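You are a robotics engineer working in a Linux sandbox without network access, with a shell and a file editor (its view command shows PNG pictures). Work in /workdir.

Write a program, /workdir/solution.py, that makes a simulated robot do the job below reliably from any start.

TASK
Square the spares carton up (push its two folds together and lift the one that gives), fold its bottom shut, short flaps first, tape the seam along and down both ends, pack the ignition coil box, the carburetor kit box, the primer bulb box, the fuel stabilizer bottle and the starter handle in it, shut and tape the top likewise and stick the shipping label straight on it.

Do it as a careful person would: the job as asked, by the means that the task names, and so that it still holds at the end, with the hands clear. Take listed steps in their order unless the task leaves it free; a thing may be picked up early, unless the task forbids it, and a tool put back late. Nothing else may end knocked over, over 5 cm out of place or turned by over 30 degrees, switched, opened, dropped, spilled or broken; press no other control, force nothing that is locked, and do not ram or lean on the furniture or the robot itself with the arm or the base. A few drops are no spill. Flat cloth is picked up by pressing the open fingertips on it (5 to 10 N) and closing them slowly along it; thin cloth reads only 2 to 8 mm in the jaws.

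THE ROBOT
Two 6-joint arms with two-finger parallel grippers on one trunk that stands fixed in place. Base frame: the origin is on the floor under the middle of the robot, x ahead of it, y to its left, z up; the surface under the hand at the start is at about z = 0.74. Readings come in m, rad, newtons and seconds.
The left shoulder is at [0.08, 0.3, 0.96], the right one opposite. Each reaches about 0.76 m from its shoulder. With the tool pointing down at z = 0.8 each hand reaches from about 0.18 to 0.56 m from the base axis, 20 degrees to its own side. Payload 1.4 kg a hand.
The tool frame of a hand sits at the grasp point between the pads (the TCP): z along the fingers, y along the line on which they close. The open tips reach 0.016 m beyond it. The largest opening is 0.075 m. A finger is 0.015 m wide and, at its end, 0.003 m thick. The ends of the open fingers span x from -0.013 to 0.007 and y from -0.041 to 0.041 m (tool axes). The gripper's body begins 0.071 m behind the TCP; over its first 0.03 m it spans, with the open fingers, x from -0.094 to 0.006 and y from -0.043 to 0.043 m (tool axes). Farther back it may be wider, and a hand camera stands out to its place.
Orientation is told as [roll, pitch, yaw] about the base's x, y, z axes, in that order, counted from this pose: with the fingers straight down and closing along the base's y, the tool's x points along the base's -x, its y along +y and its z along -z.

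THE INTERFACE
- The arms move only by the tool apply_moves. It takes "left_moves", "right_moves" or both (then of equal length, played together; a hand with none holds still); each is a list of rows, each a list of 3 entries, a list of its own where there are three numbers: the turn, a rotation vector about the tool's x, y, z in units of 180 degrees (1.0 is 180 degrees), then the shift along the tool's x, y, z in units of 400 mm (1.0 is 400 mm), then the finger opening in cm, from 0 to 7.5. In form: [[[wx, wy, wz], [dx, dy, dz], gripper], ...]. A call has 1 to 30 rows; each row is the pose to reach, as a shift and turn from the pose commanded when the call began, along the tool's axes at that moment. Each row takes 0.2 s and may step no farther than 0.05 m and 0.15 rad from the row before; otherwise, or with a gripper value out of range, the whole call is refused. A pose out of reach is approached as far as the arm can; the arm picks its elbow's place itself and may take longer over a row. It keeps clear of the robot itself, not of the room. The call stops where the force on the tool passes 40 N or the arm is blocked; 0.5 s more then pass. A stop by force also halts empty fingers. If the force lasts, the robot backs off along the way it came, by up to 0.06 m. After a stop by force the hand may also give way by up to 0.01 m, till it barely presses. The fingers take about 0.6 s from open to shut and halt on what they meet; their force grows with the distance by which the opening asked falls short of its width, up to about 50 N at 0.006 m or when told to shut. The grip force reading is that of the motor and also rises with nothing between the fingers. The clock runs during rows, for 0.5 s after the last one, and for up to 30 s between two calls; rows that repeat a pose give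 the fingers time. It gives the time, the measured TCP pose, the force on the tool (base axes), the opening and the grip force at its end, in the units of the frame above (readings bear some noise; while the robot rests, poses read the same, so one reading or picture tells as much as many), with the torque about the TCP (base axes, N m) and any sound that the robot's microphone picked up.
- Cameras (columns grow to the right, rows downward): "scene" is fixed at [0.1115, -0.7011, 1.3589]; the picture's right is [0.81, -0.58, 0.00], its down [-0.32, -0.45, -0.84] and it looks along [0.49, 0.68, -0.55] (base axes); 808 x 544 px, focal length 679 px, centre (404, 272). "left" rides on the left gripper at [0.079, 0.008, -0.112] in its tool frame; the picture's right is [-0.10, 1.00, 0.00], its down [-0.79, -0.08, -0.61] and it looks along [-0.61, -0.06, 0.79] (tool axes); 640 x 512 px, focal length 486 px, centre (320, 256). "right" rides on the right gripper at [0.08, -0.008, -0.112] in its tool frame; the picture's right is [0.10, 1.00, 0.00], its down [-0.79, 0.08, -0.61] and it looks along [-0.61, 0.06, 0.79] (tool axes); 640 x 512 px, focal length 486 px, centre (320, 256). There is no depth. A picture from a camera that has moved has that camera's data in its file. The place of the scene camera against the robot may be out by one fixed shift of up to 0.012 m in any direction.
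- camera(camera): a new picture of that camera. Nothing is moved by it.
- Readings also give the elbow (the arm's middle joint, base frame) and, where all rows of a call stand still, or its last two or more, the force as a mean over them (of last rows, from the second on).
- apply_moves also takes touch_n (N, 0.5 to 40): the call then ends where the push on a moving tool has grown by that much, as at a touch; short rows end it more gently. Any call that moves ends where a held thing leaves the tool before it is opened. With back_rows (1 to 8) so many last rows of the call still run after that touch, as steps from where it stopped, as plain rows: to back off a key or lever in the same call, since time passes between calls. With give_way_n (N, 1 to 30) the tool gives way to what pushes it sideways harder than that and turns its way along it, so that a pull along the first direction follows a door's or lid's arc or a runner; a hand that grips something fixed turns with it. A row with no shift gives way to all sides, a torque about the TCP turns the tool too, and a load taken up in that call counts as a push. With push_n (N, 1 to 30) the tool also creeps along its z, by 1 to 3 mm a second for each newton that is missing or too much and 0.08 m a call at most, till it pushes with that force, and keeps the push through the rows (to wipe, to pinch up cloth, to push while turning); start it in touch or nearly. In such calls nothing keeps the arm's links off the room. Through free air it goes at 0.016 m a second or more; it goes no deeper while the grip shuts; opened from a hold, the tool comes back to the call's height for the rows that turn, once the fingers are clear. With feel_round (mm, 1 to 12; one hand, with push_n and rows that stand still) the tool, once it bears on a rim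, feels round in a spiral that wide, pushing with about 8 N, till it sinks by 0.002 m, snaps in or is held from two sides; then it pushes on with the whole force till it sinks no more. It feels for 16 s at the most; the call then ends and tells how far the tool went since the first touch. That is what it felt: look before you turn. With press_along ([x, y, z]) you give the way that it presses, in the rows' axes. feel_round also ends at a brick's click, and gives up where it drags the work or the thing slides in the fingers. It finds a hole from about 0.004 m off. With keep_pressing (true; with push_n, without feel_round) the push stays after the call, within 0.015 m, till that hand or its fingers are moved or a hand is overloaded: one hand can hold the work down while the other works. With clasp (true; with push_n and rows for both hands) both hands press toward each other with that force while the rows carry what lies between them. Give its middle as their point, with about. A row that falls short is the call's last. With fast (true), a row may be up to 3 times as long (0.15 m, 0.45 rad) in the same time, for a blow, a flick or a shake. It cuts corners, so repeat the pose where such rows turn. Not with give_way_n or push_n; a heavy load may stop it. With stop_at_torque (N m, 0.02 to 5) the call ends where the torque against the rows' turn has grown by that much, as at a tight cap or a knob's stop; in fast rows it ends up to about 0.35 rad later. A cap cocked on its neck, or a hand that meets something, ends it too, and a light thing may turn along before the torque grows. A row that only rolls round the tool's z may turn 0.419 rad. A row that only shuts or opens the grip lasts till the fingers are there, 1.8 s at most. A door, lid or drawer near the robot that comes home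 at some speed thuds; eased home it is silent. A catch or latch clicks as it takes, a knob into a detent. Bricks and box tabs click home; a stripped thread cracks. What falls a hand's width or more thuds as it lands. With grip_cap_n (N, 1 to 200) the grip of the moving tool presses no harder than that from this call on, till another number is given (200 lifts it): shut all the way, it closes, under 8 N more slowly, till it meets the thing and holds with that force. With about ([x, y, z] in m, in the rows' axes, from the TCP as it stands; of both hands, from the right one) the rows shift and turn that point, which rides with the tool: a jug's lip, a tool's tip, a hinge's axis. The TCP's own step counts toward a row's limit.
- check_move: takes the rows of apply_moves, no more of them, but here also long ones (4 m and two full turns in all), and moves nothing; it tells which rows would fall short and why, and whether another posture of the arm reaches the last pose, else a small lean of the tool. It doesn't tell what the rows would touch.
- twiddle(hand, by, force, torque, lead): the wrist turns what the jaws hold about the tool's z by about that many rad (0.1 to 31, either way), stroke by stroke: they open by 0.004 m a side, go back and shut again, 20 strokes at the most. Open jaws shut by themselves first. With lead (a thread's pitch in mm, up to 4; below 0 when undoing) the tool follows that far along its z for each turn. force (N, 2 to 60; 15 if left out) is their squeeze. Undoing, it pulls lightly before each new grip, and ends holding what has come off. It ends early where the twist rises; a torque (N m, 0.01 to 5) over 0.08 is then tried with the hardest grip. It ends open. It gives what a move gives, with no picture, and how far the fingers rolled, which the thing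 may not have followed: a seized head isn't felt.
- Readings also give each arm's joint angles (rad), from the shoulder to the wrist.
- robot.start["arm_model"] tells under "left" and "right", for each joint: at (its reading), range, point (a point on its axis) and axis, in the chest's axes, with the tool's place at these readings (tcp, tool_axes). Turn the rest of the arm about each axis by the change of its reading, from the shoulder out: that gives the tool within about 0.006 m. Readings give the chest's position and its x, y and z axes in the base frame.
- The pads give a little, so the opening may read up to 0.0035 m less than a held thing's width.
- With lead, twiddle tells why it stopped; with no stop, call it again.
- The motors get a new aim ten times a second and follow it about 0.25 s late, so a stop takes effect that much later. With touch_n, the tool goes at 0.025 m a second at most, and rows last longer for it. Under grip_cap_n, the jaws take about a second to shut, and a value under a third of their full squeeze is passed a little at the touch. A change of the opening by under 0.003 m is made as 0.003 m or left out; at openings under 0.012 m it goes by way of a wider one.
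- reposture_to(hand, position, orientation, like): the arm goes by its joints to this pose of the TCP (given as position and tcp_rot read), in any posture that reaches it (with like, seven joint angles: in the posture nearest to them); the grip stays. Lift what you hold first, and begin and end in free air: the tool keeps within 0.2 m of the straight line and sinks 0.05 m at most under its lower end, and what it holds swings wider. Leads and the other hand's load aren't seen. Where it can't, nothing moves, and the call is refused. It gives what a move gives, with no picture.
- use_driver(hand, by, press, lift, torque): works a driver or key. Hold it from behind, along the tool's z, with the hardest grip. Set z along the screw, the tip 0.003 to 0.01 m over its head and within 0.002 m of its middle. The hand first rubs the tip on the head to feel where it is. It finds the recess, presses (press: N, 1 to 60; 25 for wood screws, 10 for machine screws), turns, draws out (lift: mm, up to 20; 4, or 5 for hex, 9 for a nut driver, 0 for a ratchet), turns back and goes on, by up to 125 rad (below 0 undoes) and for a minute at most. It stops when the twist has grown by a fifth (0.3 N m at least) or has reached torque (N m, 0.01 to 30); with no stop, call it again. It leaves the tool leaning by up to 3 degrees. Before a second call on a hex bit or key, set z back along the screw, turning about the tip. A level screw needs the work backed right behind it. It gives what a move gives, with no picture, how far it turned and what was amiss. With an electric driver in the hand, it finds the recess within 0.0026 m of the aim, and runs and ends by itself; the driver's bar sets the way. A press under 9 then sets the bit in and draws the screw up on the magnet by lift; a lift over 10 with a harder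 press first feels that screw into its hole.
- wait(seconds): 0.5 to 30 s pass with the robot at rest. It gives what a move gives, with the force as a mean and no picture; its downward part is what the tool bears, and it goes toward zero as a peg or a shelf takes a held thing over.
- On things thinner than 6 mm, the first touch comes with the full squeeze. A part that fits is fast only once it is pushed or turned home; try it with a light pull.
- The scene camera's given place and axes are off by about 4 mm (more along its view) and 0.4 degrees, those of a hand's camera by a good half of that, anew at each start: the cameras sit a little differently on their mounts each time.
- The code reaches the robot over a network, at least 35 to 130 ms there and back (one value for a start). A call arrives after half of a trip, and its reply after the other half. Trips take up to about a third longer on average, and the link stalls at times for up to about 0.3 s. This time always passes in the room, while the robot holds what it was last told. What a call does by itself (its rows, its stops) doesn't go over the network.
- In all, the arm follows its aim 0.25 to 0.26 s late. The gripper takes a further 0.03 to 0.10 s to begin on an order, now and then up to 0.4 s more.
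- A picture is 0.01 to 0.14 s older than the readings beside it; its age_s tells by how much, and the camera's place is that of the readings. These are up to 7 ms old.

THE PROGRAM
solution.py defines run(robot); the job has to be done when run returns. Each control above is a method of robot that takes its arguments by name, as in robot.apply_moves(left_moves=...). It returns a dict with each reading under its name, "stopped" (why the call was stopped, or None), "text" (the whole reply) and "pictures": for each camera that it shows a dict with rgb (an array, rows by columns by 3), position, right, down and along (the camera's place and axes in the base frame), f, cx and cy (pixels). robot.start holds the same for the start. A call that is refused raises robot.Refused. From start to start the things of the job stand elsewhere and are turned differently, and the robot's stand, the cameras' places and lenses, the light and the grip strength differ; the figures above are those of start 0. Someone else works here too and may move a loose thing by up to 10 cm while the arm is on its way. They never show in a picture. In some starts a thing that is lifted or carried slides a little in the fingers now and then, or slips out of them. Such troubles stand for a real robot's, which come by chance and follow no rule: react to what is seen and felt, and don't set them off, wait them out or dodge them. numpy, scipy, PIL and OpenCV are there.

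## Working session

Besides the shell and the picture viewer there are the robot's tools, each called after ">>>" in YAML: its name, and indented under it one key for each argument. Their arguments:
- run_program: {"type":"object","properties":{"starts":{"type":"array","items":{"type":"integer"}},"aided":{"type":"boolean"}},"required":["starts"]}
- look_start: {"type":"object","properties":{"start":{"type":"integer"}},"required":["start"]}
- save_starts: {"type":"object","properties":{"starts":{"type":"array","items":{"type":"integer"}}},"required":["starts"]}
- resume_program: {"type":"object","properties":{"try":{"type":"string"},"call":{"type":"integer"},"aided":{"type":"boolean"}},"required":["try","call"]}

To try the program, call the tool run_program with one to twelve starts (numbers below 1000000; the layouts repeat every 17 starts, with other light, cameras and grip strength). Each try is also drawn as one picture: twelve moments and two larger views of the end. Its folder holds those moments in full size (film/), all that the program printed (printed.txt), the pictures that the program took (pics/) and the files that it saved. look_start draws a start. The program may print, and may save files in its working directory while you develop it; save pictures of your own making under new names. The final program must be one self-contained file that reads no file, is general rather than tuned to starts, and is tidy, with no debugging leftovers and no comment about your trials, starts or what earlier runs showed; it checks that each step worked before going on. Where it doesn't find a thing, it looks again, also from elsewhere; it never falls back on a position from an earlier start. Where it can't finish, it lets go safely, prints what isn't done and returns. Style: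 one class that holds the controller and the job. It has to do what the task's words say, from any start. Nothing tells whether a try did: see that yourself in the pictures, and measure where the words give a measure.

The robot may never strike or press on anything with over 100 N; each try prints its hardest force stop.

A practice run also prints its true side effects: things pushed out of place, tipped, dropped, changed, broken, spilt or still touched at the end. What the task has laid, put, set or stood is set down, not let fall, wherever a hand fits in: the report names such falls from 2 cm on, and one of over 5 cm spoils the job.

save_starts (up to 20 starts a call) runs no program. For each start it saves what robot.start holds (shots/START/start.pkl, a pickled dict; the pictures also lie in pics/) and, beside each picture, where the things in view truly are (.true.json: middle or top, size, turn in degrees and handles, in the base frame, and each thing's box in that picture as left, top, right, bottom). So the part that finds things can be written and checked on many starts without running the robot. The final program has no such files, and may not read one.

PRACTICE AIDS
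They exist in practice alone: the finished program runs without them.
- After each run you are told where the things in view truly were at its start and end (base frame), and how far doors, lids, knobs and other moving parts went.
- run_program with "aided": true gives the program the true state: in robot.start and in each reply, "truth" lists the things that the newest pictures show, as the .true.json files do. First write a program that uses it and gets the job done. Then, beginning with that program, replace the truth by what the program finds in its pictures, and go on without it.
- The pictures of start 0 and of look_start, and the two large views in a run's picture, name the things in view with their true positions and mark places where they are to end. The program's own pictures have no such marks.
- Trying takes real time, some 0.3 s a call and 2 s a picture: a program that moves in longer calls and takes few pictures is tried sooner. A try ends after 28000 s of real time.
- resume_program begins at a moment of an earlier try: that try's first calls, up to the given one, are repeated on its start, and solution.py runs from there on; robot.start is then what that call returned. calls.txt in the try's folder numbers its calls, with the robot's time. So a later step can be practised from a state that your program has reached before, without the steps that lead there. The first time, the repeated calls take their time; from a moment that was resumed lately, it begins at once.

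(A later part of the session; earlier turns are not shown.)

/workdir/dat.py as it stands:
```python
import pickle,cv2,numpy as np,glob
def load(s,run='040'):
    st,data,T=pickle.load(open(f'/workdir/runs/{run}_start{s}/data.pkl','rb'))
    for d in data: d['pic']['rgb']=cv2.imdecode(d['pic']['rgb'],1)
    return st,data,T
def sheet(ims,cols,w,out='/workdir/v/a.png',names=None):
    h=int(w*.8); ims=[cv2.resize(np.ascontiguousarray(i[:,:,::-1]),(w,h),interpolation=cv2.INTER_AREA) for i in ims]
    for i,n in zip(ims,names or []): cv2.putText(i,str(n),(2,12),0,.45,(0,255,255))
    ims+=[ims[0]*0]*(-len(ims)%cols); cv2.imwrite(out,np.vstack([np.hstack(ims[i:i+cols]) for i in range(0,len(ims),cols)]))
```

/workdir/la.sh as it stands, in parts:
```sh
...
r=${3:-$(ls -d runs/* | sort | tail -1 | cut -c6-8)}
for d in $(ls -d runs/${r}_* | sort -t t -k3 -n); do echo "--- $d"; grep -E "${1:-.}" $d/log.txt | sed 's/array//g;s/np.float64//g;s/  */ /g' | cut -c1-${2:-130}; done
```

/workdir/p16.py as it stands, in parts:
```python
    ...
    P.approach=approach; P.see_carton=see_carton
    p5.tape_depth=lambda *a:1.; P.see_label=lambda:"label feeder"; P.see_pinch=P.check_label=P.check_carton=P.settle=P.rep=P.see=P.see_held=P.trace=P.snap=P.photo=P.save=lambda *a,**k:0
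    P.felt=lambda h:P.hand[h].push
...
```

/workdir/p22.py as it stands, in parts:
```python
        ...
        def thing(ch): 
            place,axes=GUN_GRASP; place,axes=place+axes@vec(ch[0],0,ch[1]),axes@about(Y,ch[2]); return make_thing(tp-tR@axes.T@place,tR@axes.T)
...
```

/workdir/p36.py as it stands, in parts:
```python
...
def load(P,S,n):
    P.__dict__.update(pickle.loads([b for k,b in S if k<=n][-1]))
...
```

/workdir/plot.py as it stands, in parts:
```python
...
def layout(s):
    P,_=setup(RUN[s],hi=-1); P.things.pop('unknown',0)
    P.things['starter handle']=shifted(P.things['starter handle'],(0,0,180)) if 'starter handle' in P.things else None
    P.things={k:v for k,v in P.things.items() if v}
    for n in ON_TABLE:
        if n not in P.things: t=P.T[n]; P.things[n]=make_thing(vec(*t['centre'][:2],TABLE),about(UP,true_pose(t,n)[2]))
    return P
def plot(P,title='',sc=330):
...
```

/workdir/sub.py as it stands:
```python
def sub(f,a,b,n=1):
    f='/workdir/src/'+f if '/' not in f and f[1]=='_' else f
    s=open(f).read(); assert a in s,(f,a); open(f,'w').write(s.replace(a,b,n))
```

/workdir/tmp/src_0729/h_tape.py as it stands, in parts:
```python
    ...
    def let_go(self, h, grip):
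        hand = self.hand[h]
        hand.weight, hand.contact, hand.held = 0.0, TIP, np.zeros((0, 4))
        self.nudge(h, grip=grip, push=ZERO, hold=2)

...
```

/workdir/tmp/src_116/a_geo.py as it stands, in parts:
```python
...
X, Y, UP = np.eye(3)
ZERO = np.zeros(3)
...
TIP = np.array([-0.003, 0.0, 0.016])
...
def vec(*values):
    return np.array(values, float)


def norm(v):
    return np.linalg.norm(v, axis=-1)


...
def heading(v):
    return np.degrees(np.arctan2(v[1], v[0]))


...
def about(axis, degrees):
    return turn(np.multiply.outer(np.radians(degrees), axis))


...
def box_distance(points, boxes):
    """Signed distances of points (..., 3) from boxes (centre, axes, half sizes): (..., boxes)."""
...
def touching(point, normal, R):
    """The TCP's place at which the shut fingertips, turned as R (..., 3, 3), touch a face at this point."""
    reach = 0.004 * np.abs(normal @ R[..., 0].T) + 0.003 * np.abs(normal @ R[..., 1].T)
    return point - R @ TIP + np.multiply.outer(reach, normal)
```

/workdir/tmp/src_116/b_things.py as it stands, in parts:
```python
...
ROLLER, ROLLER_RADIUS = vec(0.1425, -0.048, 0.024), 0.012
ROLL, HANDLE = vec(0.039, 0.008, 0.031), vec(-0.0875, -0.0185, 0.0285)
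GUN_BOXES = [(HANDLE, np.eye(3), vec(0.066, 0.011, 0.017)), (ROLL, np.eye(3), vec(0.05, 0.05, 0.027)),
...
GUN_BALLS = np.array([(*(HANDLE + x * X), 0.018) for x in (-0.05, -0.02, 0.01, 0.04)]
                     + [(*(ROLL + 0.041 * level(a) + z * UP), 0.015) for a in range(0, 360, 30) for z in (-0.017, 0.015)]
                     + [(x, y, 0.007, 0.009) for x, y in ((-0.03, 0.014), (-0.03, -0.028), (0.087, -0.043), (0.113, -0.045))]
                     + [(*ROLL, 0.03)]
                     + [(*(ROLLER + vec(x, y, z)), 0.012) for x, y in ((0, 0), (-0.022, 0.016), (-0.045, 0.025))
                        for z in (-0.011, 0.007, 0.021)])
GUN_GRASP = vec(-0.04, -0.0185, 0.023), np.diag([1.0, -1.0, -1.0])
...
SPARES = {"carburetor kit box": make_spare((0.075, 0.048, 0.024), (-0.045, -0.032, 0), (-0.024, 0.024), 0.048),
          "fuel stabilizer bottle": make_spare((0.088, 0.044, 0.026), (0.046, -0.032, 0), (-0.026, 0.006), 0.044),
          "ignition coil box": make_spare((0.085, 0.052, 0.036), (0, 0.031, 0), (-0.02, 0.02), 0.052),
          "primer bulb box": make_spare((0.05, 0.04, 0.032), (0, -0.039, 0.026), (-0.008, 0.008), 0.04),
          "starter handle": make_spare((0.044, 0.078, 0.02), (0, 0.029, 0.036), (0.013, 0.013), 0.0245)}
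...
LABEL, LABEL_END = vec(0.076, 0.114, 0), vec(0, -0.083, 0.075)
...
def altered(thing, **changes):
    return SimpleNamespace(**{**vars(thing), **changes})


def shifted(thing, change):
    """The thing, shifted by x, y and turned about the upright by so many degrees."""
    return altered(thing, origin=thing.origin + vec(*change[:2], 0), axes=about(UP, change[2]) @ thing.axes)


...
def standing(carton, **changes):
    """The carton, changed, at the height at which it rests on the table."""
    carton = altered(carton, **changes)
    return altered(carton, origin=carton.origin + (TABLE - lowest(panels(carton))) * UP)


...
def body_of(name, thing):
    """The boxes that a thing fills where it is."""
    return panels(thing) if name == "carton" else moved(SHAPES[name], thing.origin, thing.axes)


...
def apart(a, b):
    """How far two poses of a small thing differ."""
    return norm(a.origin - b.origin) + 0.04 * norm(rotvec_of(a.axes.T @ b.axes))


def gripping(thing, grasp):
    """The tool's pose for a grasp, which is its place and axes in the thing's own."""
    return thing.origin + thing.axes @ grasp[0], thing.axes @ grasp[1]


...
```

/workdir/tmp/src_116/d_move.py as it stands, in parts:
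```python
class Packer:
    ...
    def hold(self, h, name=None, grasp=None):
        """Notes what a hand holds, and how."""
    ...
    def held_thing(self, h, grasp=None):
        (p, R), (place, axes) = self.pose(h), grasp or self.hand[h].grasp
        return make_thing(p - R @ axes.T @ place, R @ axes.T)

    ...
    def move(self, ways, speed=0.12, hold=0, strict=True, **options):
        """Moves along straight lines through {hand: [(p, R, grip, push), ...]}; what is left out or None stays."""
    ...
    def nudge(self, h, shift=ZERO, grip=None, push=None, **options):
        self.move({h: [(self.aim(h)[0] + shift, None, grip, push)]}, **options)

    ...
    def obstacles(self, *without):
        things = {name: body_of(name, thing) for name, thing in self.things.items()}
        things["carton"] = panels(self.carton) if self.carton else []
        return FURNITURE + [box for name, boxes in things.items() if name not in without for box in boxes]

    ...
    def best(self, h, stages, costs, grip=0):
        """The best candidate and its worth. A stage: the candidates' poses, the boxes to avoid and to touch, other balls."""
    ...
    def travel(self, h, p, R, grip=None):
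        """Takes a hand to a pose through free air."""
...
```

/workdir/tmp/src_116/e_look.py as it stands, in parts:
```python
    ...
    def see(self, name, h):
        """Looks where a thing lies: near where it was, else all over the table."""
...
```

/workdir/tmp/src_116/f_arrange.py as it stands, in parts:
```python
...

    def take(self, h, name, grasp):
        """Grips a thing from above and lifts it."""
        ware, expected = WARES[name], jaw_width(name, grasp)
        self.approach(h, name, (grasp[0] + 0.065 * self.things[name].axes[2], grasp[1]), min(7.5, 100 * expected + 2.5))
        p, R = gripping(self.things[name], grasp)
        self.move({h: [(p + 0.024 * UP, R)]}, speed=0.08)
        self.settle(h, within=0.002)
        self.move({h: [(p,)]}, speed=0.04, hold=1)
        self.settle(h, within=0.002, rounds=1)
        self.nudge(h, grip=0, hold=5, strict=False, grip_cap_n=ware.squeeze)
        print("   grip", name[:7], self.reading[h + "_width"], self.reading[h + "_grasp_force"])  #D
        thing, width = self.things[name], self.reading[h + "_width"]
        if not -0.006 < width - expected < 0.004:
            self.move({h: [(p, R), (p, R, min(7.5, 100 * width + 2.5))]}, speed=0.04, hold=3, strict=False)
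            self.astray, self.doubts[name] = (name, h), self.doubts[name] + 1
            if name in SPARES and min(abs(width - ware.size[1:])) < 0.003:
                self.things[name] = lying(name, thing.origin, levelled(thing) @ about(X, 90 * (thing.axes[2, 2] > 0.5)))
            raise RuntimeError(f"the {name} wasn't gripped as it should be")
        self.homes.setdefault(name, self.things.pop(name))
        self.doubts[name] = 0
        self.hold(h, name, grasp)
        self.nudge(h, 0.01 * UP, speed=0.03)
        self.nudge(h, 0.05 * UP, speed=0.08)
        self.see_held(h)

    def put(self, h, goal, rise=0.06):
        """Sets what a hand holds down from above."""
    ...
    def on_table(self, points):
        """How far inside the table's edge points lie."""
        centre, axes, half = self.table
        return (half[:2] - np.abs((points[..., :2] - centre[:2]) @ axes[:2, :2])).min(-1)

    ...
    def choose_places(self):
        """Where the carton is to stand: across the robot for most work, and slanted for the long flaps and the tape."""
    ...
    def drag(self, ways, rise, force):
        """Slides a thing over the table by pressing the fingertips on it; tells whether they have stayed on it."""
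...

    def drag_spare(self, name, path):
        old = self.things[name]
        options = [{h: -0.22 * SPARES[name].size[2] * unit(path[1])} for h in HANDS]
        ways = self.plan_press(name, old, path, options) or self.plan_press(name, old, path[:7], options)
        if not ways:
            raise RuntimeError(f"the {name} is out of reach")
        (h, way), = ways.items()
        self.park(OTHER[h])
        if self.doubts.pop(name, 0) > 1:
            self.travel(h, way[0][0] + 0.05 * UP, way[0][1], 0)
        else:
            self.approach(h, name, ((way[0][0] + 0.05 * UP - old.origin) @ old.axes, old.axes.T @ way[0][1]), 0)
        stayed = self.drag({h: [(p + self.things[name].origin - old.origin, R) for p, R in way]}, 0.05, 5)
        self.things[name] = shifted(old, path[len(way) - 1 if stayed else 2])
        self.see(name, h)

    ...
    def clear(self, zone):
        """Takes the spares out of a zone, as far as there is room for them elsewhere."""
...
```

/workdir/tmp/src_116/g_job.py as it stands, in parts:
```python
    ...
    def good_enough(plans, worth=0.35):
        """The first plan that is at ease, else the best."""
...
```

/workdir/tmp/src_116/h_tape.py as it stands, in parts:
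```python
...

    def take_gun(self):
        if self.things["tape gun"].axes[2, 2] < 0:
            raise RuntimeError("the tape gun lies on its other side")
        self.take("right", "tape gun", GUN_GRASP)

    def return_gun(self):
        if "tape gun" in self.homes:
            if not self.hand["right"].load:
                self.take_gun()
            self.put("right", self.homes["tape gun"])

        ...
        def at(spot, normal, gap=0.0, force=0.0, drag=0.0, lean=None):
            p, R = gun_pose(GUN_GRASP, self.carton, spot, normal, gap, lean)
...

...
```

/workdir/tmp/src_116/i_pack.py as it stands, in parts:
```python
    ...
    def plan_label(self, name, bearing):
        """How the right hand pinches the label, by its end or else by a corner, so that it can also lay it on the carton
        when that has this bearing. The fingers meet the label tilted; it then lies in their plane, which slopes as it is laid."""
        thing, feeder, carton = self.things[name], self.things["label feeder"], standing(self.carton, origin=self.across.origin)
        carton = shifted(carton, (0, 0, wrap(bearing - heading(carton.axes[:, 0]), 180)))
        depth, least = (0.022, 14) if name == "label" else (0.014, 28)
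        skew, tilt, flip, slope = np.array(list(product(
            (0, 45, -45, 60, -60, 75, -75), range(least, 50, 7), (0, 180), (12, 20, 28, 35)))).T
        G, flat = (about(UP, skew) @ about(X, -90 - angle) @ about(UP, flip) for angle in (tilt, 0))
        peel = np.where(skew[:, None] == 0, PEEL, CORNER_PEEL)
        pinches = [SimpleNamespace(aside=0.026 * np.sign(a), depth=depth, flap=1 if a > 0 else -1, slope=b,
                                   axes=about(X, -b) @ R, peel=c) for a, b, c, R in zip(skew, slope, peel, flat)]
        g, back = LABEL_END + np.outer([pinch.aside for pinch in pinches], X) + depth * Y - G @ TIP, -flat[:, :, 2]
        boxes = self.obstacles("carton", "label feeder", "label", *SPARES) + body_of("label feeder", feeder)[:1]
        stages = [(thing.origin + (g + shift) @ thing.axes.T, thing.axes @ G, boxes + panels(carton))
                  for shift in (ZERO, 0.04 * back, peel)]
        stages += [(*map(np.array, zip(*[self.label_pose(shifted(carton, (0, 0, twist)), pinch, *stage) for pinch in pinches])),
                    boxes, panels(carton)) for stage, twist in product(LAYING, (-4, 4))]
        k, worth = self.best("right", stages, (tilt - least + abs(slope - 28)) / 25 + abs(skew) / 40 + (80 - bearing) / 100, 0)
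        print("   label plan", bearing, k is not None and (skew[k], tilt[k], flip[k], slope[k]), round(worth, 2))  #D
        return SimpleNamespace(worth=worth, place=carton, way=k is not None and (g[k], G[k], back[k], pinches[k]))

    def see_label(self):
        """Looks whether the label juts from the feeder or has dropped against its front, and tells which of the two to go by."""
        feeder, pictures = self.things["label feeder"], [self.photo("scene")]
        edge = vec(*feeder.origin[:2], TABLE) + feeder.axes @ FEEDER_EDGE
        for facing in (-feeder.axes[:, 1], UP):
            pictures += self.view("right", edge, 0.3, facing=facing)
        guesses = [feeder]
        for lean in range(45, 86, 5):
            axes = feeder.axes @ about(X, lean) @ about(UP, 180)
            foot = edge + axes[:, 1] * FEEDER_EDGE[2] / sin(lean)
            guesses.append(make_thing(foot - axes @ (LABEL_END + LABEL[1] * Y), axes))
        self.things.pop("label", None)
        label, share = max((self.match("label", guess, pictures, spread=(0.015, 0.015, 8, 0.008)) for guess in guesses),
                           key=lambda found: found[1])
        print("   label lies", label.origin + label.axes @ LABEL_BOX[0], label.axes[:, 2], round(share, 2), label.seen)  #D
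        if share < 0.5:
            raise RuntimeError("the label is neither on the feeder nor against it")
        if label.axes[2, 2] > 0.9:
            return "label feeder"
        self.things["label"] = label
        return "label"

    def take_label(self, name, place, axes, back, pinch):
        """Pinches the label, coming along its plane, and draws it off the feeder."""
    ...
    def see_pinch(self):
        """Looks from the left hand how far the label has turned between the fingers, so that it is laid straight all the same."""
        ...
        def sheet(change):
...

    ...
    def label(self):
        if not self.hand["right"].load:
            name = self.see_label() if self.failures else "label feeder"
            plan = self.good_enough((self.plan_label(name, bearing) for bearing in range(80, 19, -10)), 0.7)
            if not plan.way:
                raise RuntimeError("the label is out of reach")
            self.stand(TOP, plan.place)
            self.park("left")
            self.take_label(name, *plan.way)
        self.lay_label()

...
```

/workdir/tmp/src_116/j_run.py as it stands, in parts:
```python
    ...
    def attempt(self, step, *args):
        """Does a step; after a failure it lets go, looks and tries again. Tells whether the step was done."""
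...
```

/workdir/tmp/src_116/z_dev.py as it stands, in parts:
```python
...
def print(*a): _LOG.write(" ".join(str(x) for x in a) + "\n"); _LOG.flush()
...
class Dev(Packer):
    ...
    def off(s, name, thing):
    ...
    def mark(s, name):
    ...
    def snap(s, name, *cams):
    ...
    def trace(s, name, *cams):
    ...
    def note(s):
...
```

```bash
cd /workdir && cat > ed.py <<'EOF'
from sub import sub
sub('f_arrange.py','''    def take(self, h, name, grasp):
        """Grips a thing from above and lifts it."""
''','''    def grip(self, h, name, grasp):
        """Grips a thing from above."""
''')
sub('f_arrange.py','''        self.homes.setdefault(name, self.things.pop(name))
        self.doubts[name] = 0
        self.hold(h, name, grasp)
''','''        self.doubts[name] = 0

    def take(self, h, name, grasp):
        self.grip(h, name, grasp)
        self.homes.setdefault(name, self.things.pop(name))
        self.hold(h, name, grasp)
''')
sub('h_tape.py','''    def take_gun(self):
        if self.things["tape gun"].axes[2, 2] < 0:
            raise RuntimeError("the tape gun lies on its other side")
        self.take("right", "tape gun", GUN_GRASP)
''','''    def plan_freeing(self, gun):
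        """Where the gun lies so that its grasp isn't free: a grasp by the rest of its handle, and the poses through which
        it is slid clear with that. Else None."""
        boxes, shares = self.obstacles("tape gun")[1:], np.linspace(0, 1, 5)
        changes = np.array([ZERO, *product(*[np.linspace(-0.09, 0.09, 7)] * 2, range(-75, 76, 25))])
        paths = [[shifted(gun, share * change) for share in shares] for change in changes]
        p, R = map(np.array, zip(*[gripping(path[-1], GUN_GRASP) for path in paths]))
        ease = np.minimum(*(self.ease("right", p + rise * UP, R, 4.8, boxes) for rise in (0, 0.065)))
        print("   gun ease", round(ease[0], 2))  #D
        if ease[0] > 0.1 and self.doubts["tape gun"] < 2:
            return None
        balls = np.array([[at.origin + GUN_BALLS[:, :3] @ at.axes.T for at in path] for path in paths])
        gaps = (box_distance(balls, boxes).min(-1) - GUN_BALLS[:, 3]).min(-1)
        free = (gaps > np.minimum(gaps[:, :1] - 0.003 + 0.04 * shares, 0.02)).all(1) & (self.on_table(balls[:, -1]).min(1) > 0)
        costs = norm(changes / vec(0.1, 0.1, 70)) + 4 * np.maximum(1 - ease, 0) + 9 * (norm(changes) == 0)
        picks = [k for k in np.argsort(costs) if free[k] and ease[k] > 0.1][:12]
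        if not picks:
            return None
        pick, way, tilt, ahead = np.array(list(product(picks, (0, 180), (-25, 0, 25), (-0.08, -0.11, -0.135)))).T
        pick, G = pick.astype(int), about(UP, way) @ about(Y, -tilt) @ GUN_GRASP[1]
        g = np.outer(ahead, X) + vec(0, HANDLE[1], 0.008) - G @ TIP
        stages = []
        for stage, rise in ((0, 0), (0, 0.065), (2, 0), (4, 0), (4, 0.065)):
            p, R = map(np.array, zip(*[gripping(paths[k][stage], grasp) for k, *grasp in zip(pick, g, G)]))
            stages.append((p + rise * UP, R, boxes + body_of("tape gun", gun)[1:] * (stage == 0)))
        k, _ = self.best("right", stages, costs[pick] + abs(tilt) / 100 - 3 * ahead, 4.8)
        print("   freeing", k is not None and (changes[pick[k]], way[k], tilt[k], ahead[k], ease[pick[k]]), round(_, 2))  #D
        return k is not None and ((g[k], G[k]), paths[pick[k]])

    def take_gun(self):
        gun = self.things["tape gun"]
        if gun.axes[2, 2] < 0:
            raise RuntimeError("the tape gun lies on its other side")
        if self.failures and (plan := self.plan_freeing(gun)):
            grasp, path = plan
            self.grip("right", "tape gun", grasp)
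            self.homes.setdefault("tape gun", gun)
            self.move({"right": [gripping(at, grasp) for at in path[1:]]}, speed=0.05, hold=1, strict=False)
            self.things["tape gun"] = self.held_thing("right", grasp)
            self.nudge("right", grip=4.0, hold=3, strict=False)
            self.nudge("right", 0.065 * UP)
            self.see("tape gun", "right")
        self.take("right", "tape gun", GUN_GRASP)
''')
sub('i_pack.py','''(0.022, 14) if name == "label" else (0.014, 28)''','''(0.014, 28) if thing.axes[2, 2] > 0.9 else (0.022, 14)''')
sub('i_pack.py','''        """Looks whether the label juts from the feeder or has dropped against its front, and tells which of the two to go by."""
''','''        """The label as it lies on the feeder, or leans against its front where it has dropped."""
''')
sub('i_pack.py','''        guesses = [feeder]
''','''        guesses = [shifted(feeder, (0, 0, twist)) for twist in (0, 20, -20)]
''')
sub('i_pack.py','''        if label.axes[2, 2] > 0.9:
            return "label feeder"
        self.things["label"] = label
        return "label"
''','''        return label

    def draw_label(self, label, shift):
        """Slides the label over the feeder with a fingertip."""
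        spots = touching(label.origin + label.axes @ (LABEL_END + 0.04 * Y), UP, self.turns)
        around = self.obstacles("label feeder"), body_of("label feeder", self.things["label feeder"])
        k, _ = self.best("right", [(spots + change, self.turns, *around) for change in (0.03 * UP, ZERO, shift)],
                         1 + self.turns[:, 2, 2])
        if k is None:
            raise RuntimeError("the label is out of reach")
        self.travel("right", spots[k] + 0.03 * UP, self.turns[k], 0)
        self.drag({"right": [(spots[k], self.turns[k]), (spots[k] + shift, self.turns[k])]}, 0.03, 3)

    def ready_label(self):
        """Has a label that was pushed back jut from the feeder again, and tells which of the two to go by."""
        feeder, label = self.things["label feeder"], self.see_label()
        for _ in range(3):
            back = (label.origin + label.axes @ LABEL_END - feeder.origin) @ feeder.axes[:, 1] - LABEL_END[1]
            print("   label back", round(back, 4), self.off("label feeder", feeder), self.T.get("shipping label"))  #D
            if label.axes[2, 2] > 0.9 and back > 0.003:
                self.draw_label(label, -(back + 0.005) * feeder.axes[:, 1])
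                label = self.see_label()
        if apart(label, feeder) < 0.007:
            return "label feeder"
        self.things["label"] = label
        return "label"
''')
sub('i_pack.py','name = self.see_label() if','name = self.ready_label() if')
sub('p16.py','P.see_label=lambda','P.ready_label=lambda')
EOF
python3 ed.py; grep -n "\.grip\b" src/*.py | grep -v "hand\b\|hand\[" | head; cat plot.py | head -30
cat > p85.py <<'EOF'
from plot import *
import p5,fake
for s in map(int,sys.argv[1:]):
    P=layout(s); P.table=pickle.load(open(f'tmp/table{s}.pkl','rb')); log=[]; p5.print=lambda *a:log.append(' '.join(map(str,a)))
    P.failures=1; P.maybe=[]; P.choose_places(); P.carton=P.slanted
    for n in SPARES: P.things.pop(n)
    home=P.things['tape gun']; log.clear(); P.plan_freeing(home); print(s,'home',log)
    rng=np.random.default_rng(s); n=0; out=[]
    while n<12:
        g=shifted(home,rng.normal(0,1,3)*vec(.05,.05,40))
        b=g.origin+GUN_BALLS[:,:3]@g.axes.T
        if (box_distance(b,P.obstacles('tape gun')[1:]).min(-1)-GUN_BALLS[:,3]).min()<0 or P.on_table(g.origin)<.03: continue
        n+=1; P.things['tape gun']=g; log.clear(); t=time.time(); r=P.plan_freeing(g)
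        e=float(log[0].split()[-1])
        if e<=.1: out.append(('%.1f'%e,(log[1][11:70] if len(log)>1 else 'no goal'),'%.1fs'%(time.time()-t)))
    for o in out: print('    ',*o)
EOF
./b2.sh e32.py; (python3 p85.py 0 1 2 3 4 5 6 7 8 > tmp/o1.txt 2>&1 & python3 p85.py 9 10 11 12 13 14 15 16 > tmp/o2.txt 2>&1; wait); cat tmp/o1.txt tmp/o2.txt | sed 's/np.float64//g;s/  */ /g' | cut -c1-150
```

```text
src/f_arrange.py:25:        self.grip(h, name, grasp)
src/h_tape.py:54:            self.grip("right", "tape gun", grasp)
from p5 import *
RUN={s:('070' if s in (0,3,5,9,13,15) else '071')+f'_start{s}' for s in range(17)}
def layout(s):
    P,_=setup(RUN[s],hi=-1); P.things.pop('unknown',0)
    P.things['starter handle']=shifted(P.things['starter handle'],(0,0,180)) if 'starter handle' in P.things else None
    P.things={k:v for k,v in P.things.items() if v}
    for n in ON_TABLE:
        if n not in P.things: t=P.T[n]; P.things[n]=make_thing(vec(*t['centre'][:2],TABLE),about(UP,true_pose(t,n)[2]))
    return P
def plot(P,title='',sc=330):
    im=np.full((370,int(1.42*sc),3),255,'u1'); f=lambda p:(int(im.shape[1]/2-p[1]*sc),int(295-p[0]*sc))
    def box(b,col): cv2.polylines(im,[cv2.convexHull(np.array([f(b[0]+b[1]@(c*b[2])) for c in CUBE]))],True,col,1,cv2.LINE_AA)
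    box(FURNITURE[1],(150,150,150))
    for y in(.3,-.3): cv2.circle(im,f((.06,y)),int(.53*sc),(220,220,220))
    if hasattr(P,'place'): cv2.circle(im,f(P.place),int(.13*sc),(200,200,255))
    for b in panels(P.carton): box(b,(190,130,0))
    for n,t in P.things.items():
        for b in moved(SHAPES[n],t.origin,t.axes)[:1 if n=='leaflet' else 9]+moved([LABEL_BOX]*(n=='label feeder'),t.origin,t.axes): box(b,{'i':(0,0,255),'c':(0,160,0),'p':(255,140,0),'f':(200,0,0),'t':(255,0,0)}.get(n[0],(0,0,0)))
    cv2.putText(im,str(title),(3,14),0,.5,(0,0,0)); return im
if __name__=='__main__':
    ims=[]
    for s in range(17):
        P=layout(s); P.place=vec(.4,-.01); ims.append(plot(P,s))
    sheet(ims,5,390)
0 home [' gun ease 3.14']
 0.0 (array([-0.06, 0. , 25. ]), (0.0), ( 0.2s
 -0.4 (array([-0.06, 0. , 0. ]), (0.0), ( 0.2s
1 home [' gun ease 3.53']
2 home [' gun ease 2.74']
 -0.3 (array([-0.03, 0. , 0. ]), (0.0), ( 0.2s
3 home [' gun ease 2.4']
 -0.4 (array([-0.03, -0.03, 0. ]), (0.0), ( 0.3s
 -0.4 False -inf 0.2s
4 home [' gun ease 3.53']
5 home [' gun ease 3.53']
 -1.0 (array([ 0., 0., 25.]), (0.0), (0.0), 0.2s
 -4.1 (array([-0.03, -0.06, 50. ]), (180.0), np.float6 0.2s
6 home [' gun ease 3.53']
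7 home [' gun ease 3.53']
 -6.8 (array([ 0.03, -0.03, -75. ]), (180.0), np.flo 0.2s
8 home [' gun ease 3.05']
 -0.4 False -inf 0.2s
9 home [' gun ease 3.15']
 -2.2 (array([-0.03, 0. , 25. ]), (180.0), np.float6 0.3s
 -1.4 (array([-0.03, 0.03, 0. ]), (0.0), ( 0.2s
 -0.8 (array([-0.03, 0. , 0. ]), (0.0), ( 0.2s
 -2.7 (array([-0.06, 0. , 25. ]), (180.0), np.float6 0.2s
10 home [' gun ease 3.53']
 -0.4 False -inf 0.3s
11 home [' gun ease 3.53']
 -0.2 (array([-0.03, 0. , 0. ]), (0.0), ( 0.3s
12 home [' gun ease 2.61']
 -1.3 (array([ 0. , -0.03, 25. ]), (180.0), np.float6 0.2s
 -0.4 False -inf 0.3s
 -0.4 (array([-0.06, 0.03, 0. ]), (0.0), ( 0.2s
 -0.4 False -inf 0.2s
13 home [' gun ease 3.53']
 0.1 (array([ 0.03, 0. , 25. ]), (0.0), ( 0.3s
 -0.2 False -inf 0.2s
14 home [' gun ease 3.53']
15 home [' gun ease 1.98']
 -0.5 (array([ 0.06, -0.06, 0. ]), (180.0), np.float6 0.3s
16 home [' gun ease 3.53']
 -0.2 (array([ 0., 0., 25.]), (180.0), (0.0) 0.3s
 -1.2 (array([-0.03, 0.03, 0. ]), (0.0), ( 0.2s
```

```bash
cd /workdir && cat > p86.py <<'EOF'
from plot import *
import p5,fake
ims=[]
for s in map(int,sys.argv[1:]):
    P=layout(s); P.table=pickle.load(open(f'tmp/table{s}.pkl','rb')); log=[]; p5.print=lambda *a:log.append(' '.join(map(str,a)))
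    P.failures=1; P.maybe=[]; P.choose_places(); P.carton=P.slanted
    for n in SPARES: P.things.pop(n)
    home=P.things['tape gun']
    rng=np.random.default_rng(s); n=0; out=[]
    while n<12:
        g=shifted(home,rng.normal(0,1,3)*vec(.05,.05,40))
        b=g.origin+GUN_BALLS[:,:3]@g.axes.T
        if (box_distance(b,P.obstacles('tape gun')[1:]).min(-1)-GUN_BALLS[:,3]).min()<0 or P.on_table(g.origin)<.03: continue
        n+=1; P.things['tape gun']=g; log.clear(); t=time.time(); r=P.plan_freeing(g)
        e=float(log[0].split()[-1])
        if e<=.1 and not r: ims.append(plot(P,s))
sheet(ims,3,470)
EOF
python3 p86.py 3 8 10 12 13
```

```text
(no output)
```

View /workdir/v/a.png

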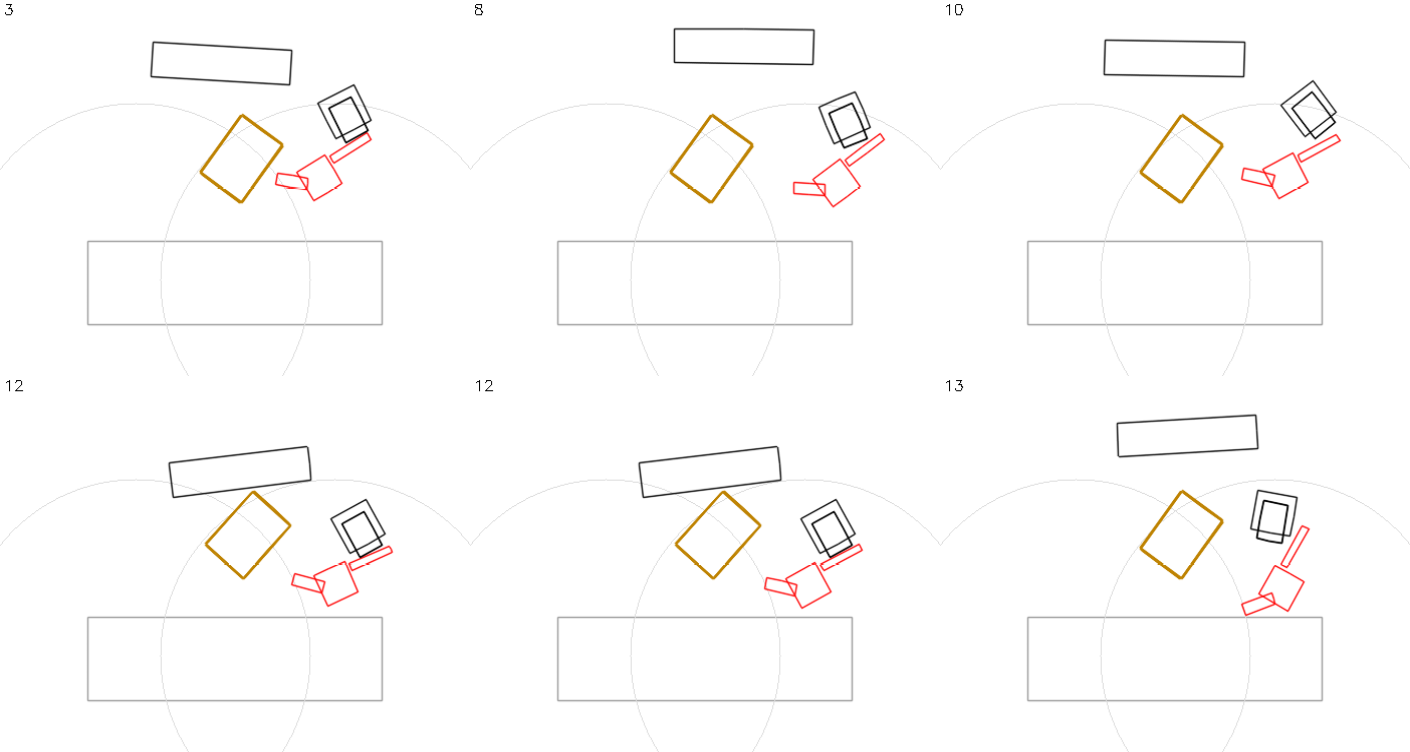

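```bash
cd /workdir && python3 - <<'EOF'
import re
from sub import sub
s=open('src/h_tape.py').read()
a=s.index('    def plan_freeing'); b=s.index('    def return_gun')
s=s[:a]+'''    def gun_moves(self, gun):
        """Slides (x, y, turn) after which the gun's grasp is free, the best first; none where it is free as the gun lies."""
        boxes, shares = self.obstacles("tape gun")[1:], np.linspace(0, 1, 5)
        changes = np.array([ZERO, *product(*[np.linspace(-0.09, 0.09, 7)] * 2, range(-75, 76, 25))])
        p, R = map(np.array, zip(*[gripping(shifted(gun, change), GUN_GRASP) for change in changes]))
        ease = np.minimum(*(self.ease("right", p + rise * UP, R, 4.8, boxes) for rise in (0, 0.065)))
        print("   gun ease", round(ease[0], 2))  #D
        if ease[0] > 0.1 and self.doubts["tape gun"] < 2:
            return []
        ways = [[shifted(gun, share * change) for share in shares] for change in changes]
        balls = np.array([[at.origin + GUN_BALLS[:, :3] @ at.axes.T for at in way] for way in ways])
        gaps = (box_distance(balls, boxes).min(-1) - GUN_BALLS[:, 3]).min(-1)
        free = (gaps > np.minimum(gaps[:, :1] - 0.003 + 0.04 * shares, 0.02)).all(1) & (self.on_table(balls[:, -1]).min(1) > 0)
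        order = np.argsort(norm(changes / vec(0.1, 0.1, 50)) + 2 * np.maximum(2 - ease, 0))
        return [changes[k] for k in order if free[k] and ease[k] > 0.1 and changes[k].any()]

    def free_gun(self, gun, changes):
        """Slides the gun by one of the changes: held by any free part of its handle, else with a fingertip on its hub."""
        boxes = self.obstacles("tape gun")[1:]
        rank, way, tilt, ahead = np.array(list(product(range(len(changes[:12])), (0, 180), (-25, 0, 25), (-0.08, -0.11, -0.135)))).T
        G, tried = about(UP, way) @ about(Y, -tilt) @ GUN_GRASP[1], np.array(changes)[rank.astype(int)]
        g, stages = np.outer(ahead, X) + vec(0, HANDLE[1], 0.008) - G @ TIP, []
        for share, rise in ((0, 0), (0, 0.065), (0.5, 0), (1, 0), (1, 0.065)):
            p, R = map(np.array, zip(*[gripping(shifted(gun, share * change), grasp) for change, *grasp in zip(tried, g, G)]))
            stages.append((p + rise * UP, R, boxes + body_of("tape gun", gun)[1:] * (share == 0)))
        k, worth = self.best("right", stages, rank / 20 + abs(tilt) / 100 - 3 * ahead, 4.8)
        print("   freeing", k is not None and (tried[k], way[k], tilt[k], ahead[k]), round(worth, 2), min(changes, key=lambda change: abs(change[2])))  #D
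        if worth > 0:
            self.grip("right", "tape gun", (g[k], G[k]))
            way = [gripping(shifted(self.things["tape gun"], share * tried[k]), (g[k], G[k])) for share in (0.25, 0.5, 0.75, 1)]
            self.move({"right": way}, speed=0.05, hold=1, strict=False)
            self.things["tape gun"] = self.held_thing("right", (g[k], G[k]))
            self.nudge("right", grip=4.0, hold=3, strict=False)
            self.nudge("right", 0.065 * UP)
        else:
            change = min(changes, key=lambda change: abs(change[2])) * vec(1, 1, 0)
            self.slide("tape gun", gun.origin + gun.axes @ HUB, change, 9)
            self.things["tape gun"] = shifted(gun, change)
        self.see("tape gun", "right")

    def take_gun(self):
        gun = self.things["tape gun"]
        if gun.axes[2, 2] < 0:
            raise RuntimeError("the tape gun lies on its other side")
        self.homes.setdefault("tape gun", gun)
        if self.failures and (changes := self.gun_moves(gun)):
            self.free_gun(gun, changes)
        self.take("right", "tape gun", GUN_GRASP)

'''+s[b:]
s=s.replace('''        self.homes.setdefault("tape gun", gun)
        if self.failures and (changes := self.gun_moves(gun)):
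''','''        if self.failures and (changes := self.gun_moves(gun)):
            self.homes.setdefault("tape gun", gun)
''')
open('src/h_tape.py','w').write(s)
s=open('src/i_pack.py').read()
a=s.index('    def draw_label'); b=s.index('    def ready_label')
s=s[:a]+s[b:]
s=s.replace('''self.draw_label(label, -(back + 0.005) * feeder.axes[:, 1])''','''spot = label.origin + label.axes @ (LABEL_END + 0.04 * Y)
                self.slide("label feeder", spot, -(back + 0.005) * feeder.axes[:, 1], 3)''')
open('src/i_pack.py','w').write(s)
sub('f_arrange.py','''    def drag_spare(self''','''    def slide(self, name, spot, shift, force):
        """Presses the right hand's fingertips on a spot of a thing, and draws them along."""
        spots, around = touching(spot, UP, self.turns), (self.obstacles(name), body_of(name, self.things[name]))
        k, _ = self.best("right", [(spots + change, self.turns, *around) for change in (0.04 * UP, ZERO, shift)],
                         1 + self.turns[:, 2, 2])
        if k is None:
            raise RuntimeError(f"the {name} is out of reach")
        self.travel("right", spots[k] + 0.04 * UP, self.turns[k], 0)
        self.drag({"right": [(spots[k], self.turns[k]), (spots[k] + shift, self.turns[k])]}, 0.04, force)

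    def drag_spare(self''')
sub('b_things.py','ROLL, HANDLE = vec(0.039, 0.008, 0.031), vec(-0.0875, -0.0185, 0.0285)','ROLL, HUB, HANDLE = vec(0.039, 0.008, 0.031), vec(0.018, -0.009, 0.058), vec(-0.0875, -0.0185, 0.0285)')
EOF
cat > e51.py <<'EOF'
def cramp(d, kind):
    """test set-up: a cramped pose for the gun"""
    home = d.things["tape gun"]; rng = np.random.default_rng(1); boxes = d.obstacles("tape gun")[1:]
    class Stop(Exception): pass
    for _ in range(3000):
        g = shifted(home, rng.normal(0, 1, 3) * vec(.05, .05, 30))
        b = g.origin + GUN_BALLS[:, :3] @ g.axes.T
        if (box_distance(b, boxes).min(-1) - GUN_BALLS[:, 3]).min() < 0.008 or d.on_table(g.origin) < .05: continue
        p, R = gripping(g, GUN_GRASP)
        e = d.ease("right", np.array([p, p + .065 * UP]), np.array([R, R]), 4.8, boxes).min()
        e2 = d.ease("right", np.array([p, p + .065 * UP]), np.array([R, R]), 2.4, boxes).min()
        if e < 0.05 and e2 > 0.3: return g
def run(robot):
    d = Dev(robot)
    try:
        d.attempt(d.begin); d.mark("begun")
        home = d.things["tape gun"]
        # gun: hub drag, then handle slide, then take and put back
        d.failures = 1
        d.trace("home", "right")
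        shift = -0.04 * d.things["label feeder"].axes[:, 1]
        d.slide("tape gun", home.origin + home.axes @ HUB, shift, 9)
        d.things["tape gun"] = shifted(home, shift * vec(1, 1, 0)); g = d.see("tape gun", "right")
        print("HUB wanted", shift, "got", g.origin - home.origin, heading(g.axes[:, 0]) - heading(home.axes[:, 0]), d.off("tape gun", g)); d.trace("hub", "right")
        d.free_gun(g, [vec(*(-shift[:2]), -25), vec(*(-shift[:2]), 25)]); g = d.things["tape gun"]
        print("HANDLE got", g.origin - home.origin, heading(g.axes[:, 0]) - heading(home.axes[:, 0]), d.off("tape gun", g)); d.trace("handle", "right")
        d.homes["tape gun"] = home; d.doubts["tape gun"] = 2
        d.attempt(d.return_gun); d.mark("gun")
    except Exception: print(traceback.format_exc()[-900:])
    try:
        f = d.things["label feeder"]; d.failures = 0
        d.carton = altered(d.across, flaps=np.full((2, 4), 90.0)); d.carton = standing(d.carton); real = None
        # label: push it back by its edge, off centre
        d.slide("label feeder", f.origin + f.axes @ (LABEL_END + vec(0.028, 0.045, 0)), 0.022 * f.axes[:, 1], 3)
        d.trace("pushed", "right"); d.mark("pushed")
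        d.see_carton = lambda: []
        for d.failures in (1, 2, 3):
            try:
                name = d.ready_label(); print("GO BY", name); d.trace("ready", "right")
                plan = d.good_enough((d.plan_label(name, bearing) for bearing in range(80, 19, -10)), 0.7)
                d.take_label(name, *plan.way); print("TAKEN"); d.nudge("right", 0.03 * UP); d.see_pinch(); d.trace("taken", "right", "left"); break
            except RuntimeError as e:
                print("Trouble", e); d.note(); d.let_go()
    except Exception: print(traceback.format_exc()[-900:])
    d.snap("end")
EOF
./b2.sh e51.py
```

```text
(no output)
```

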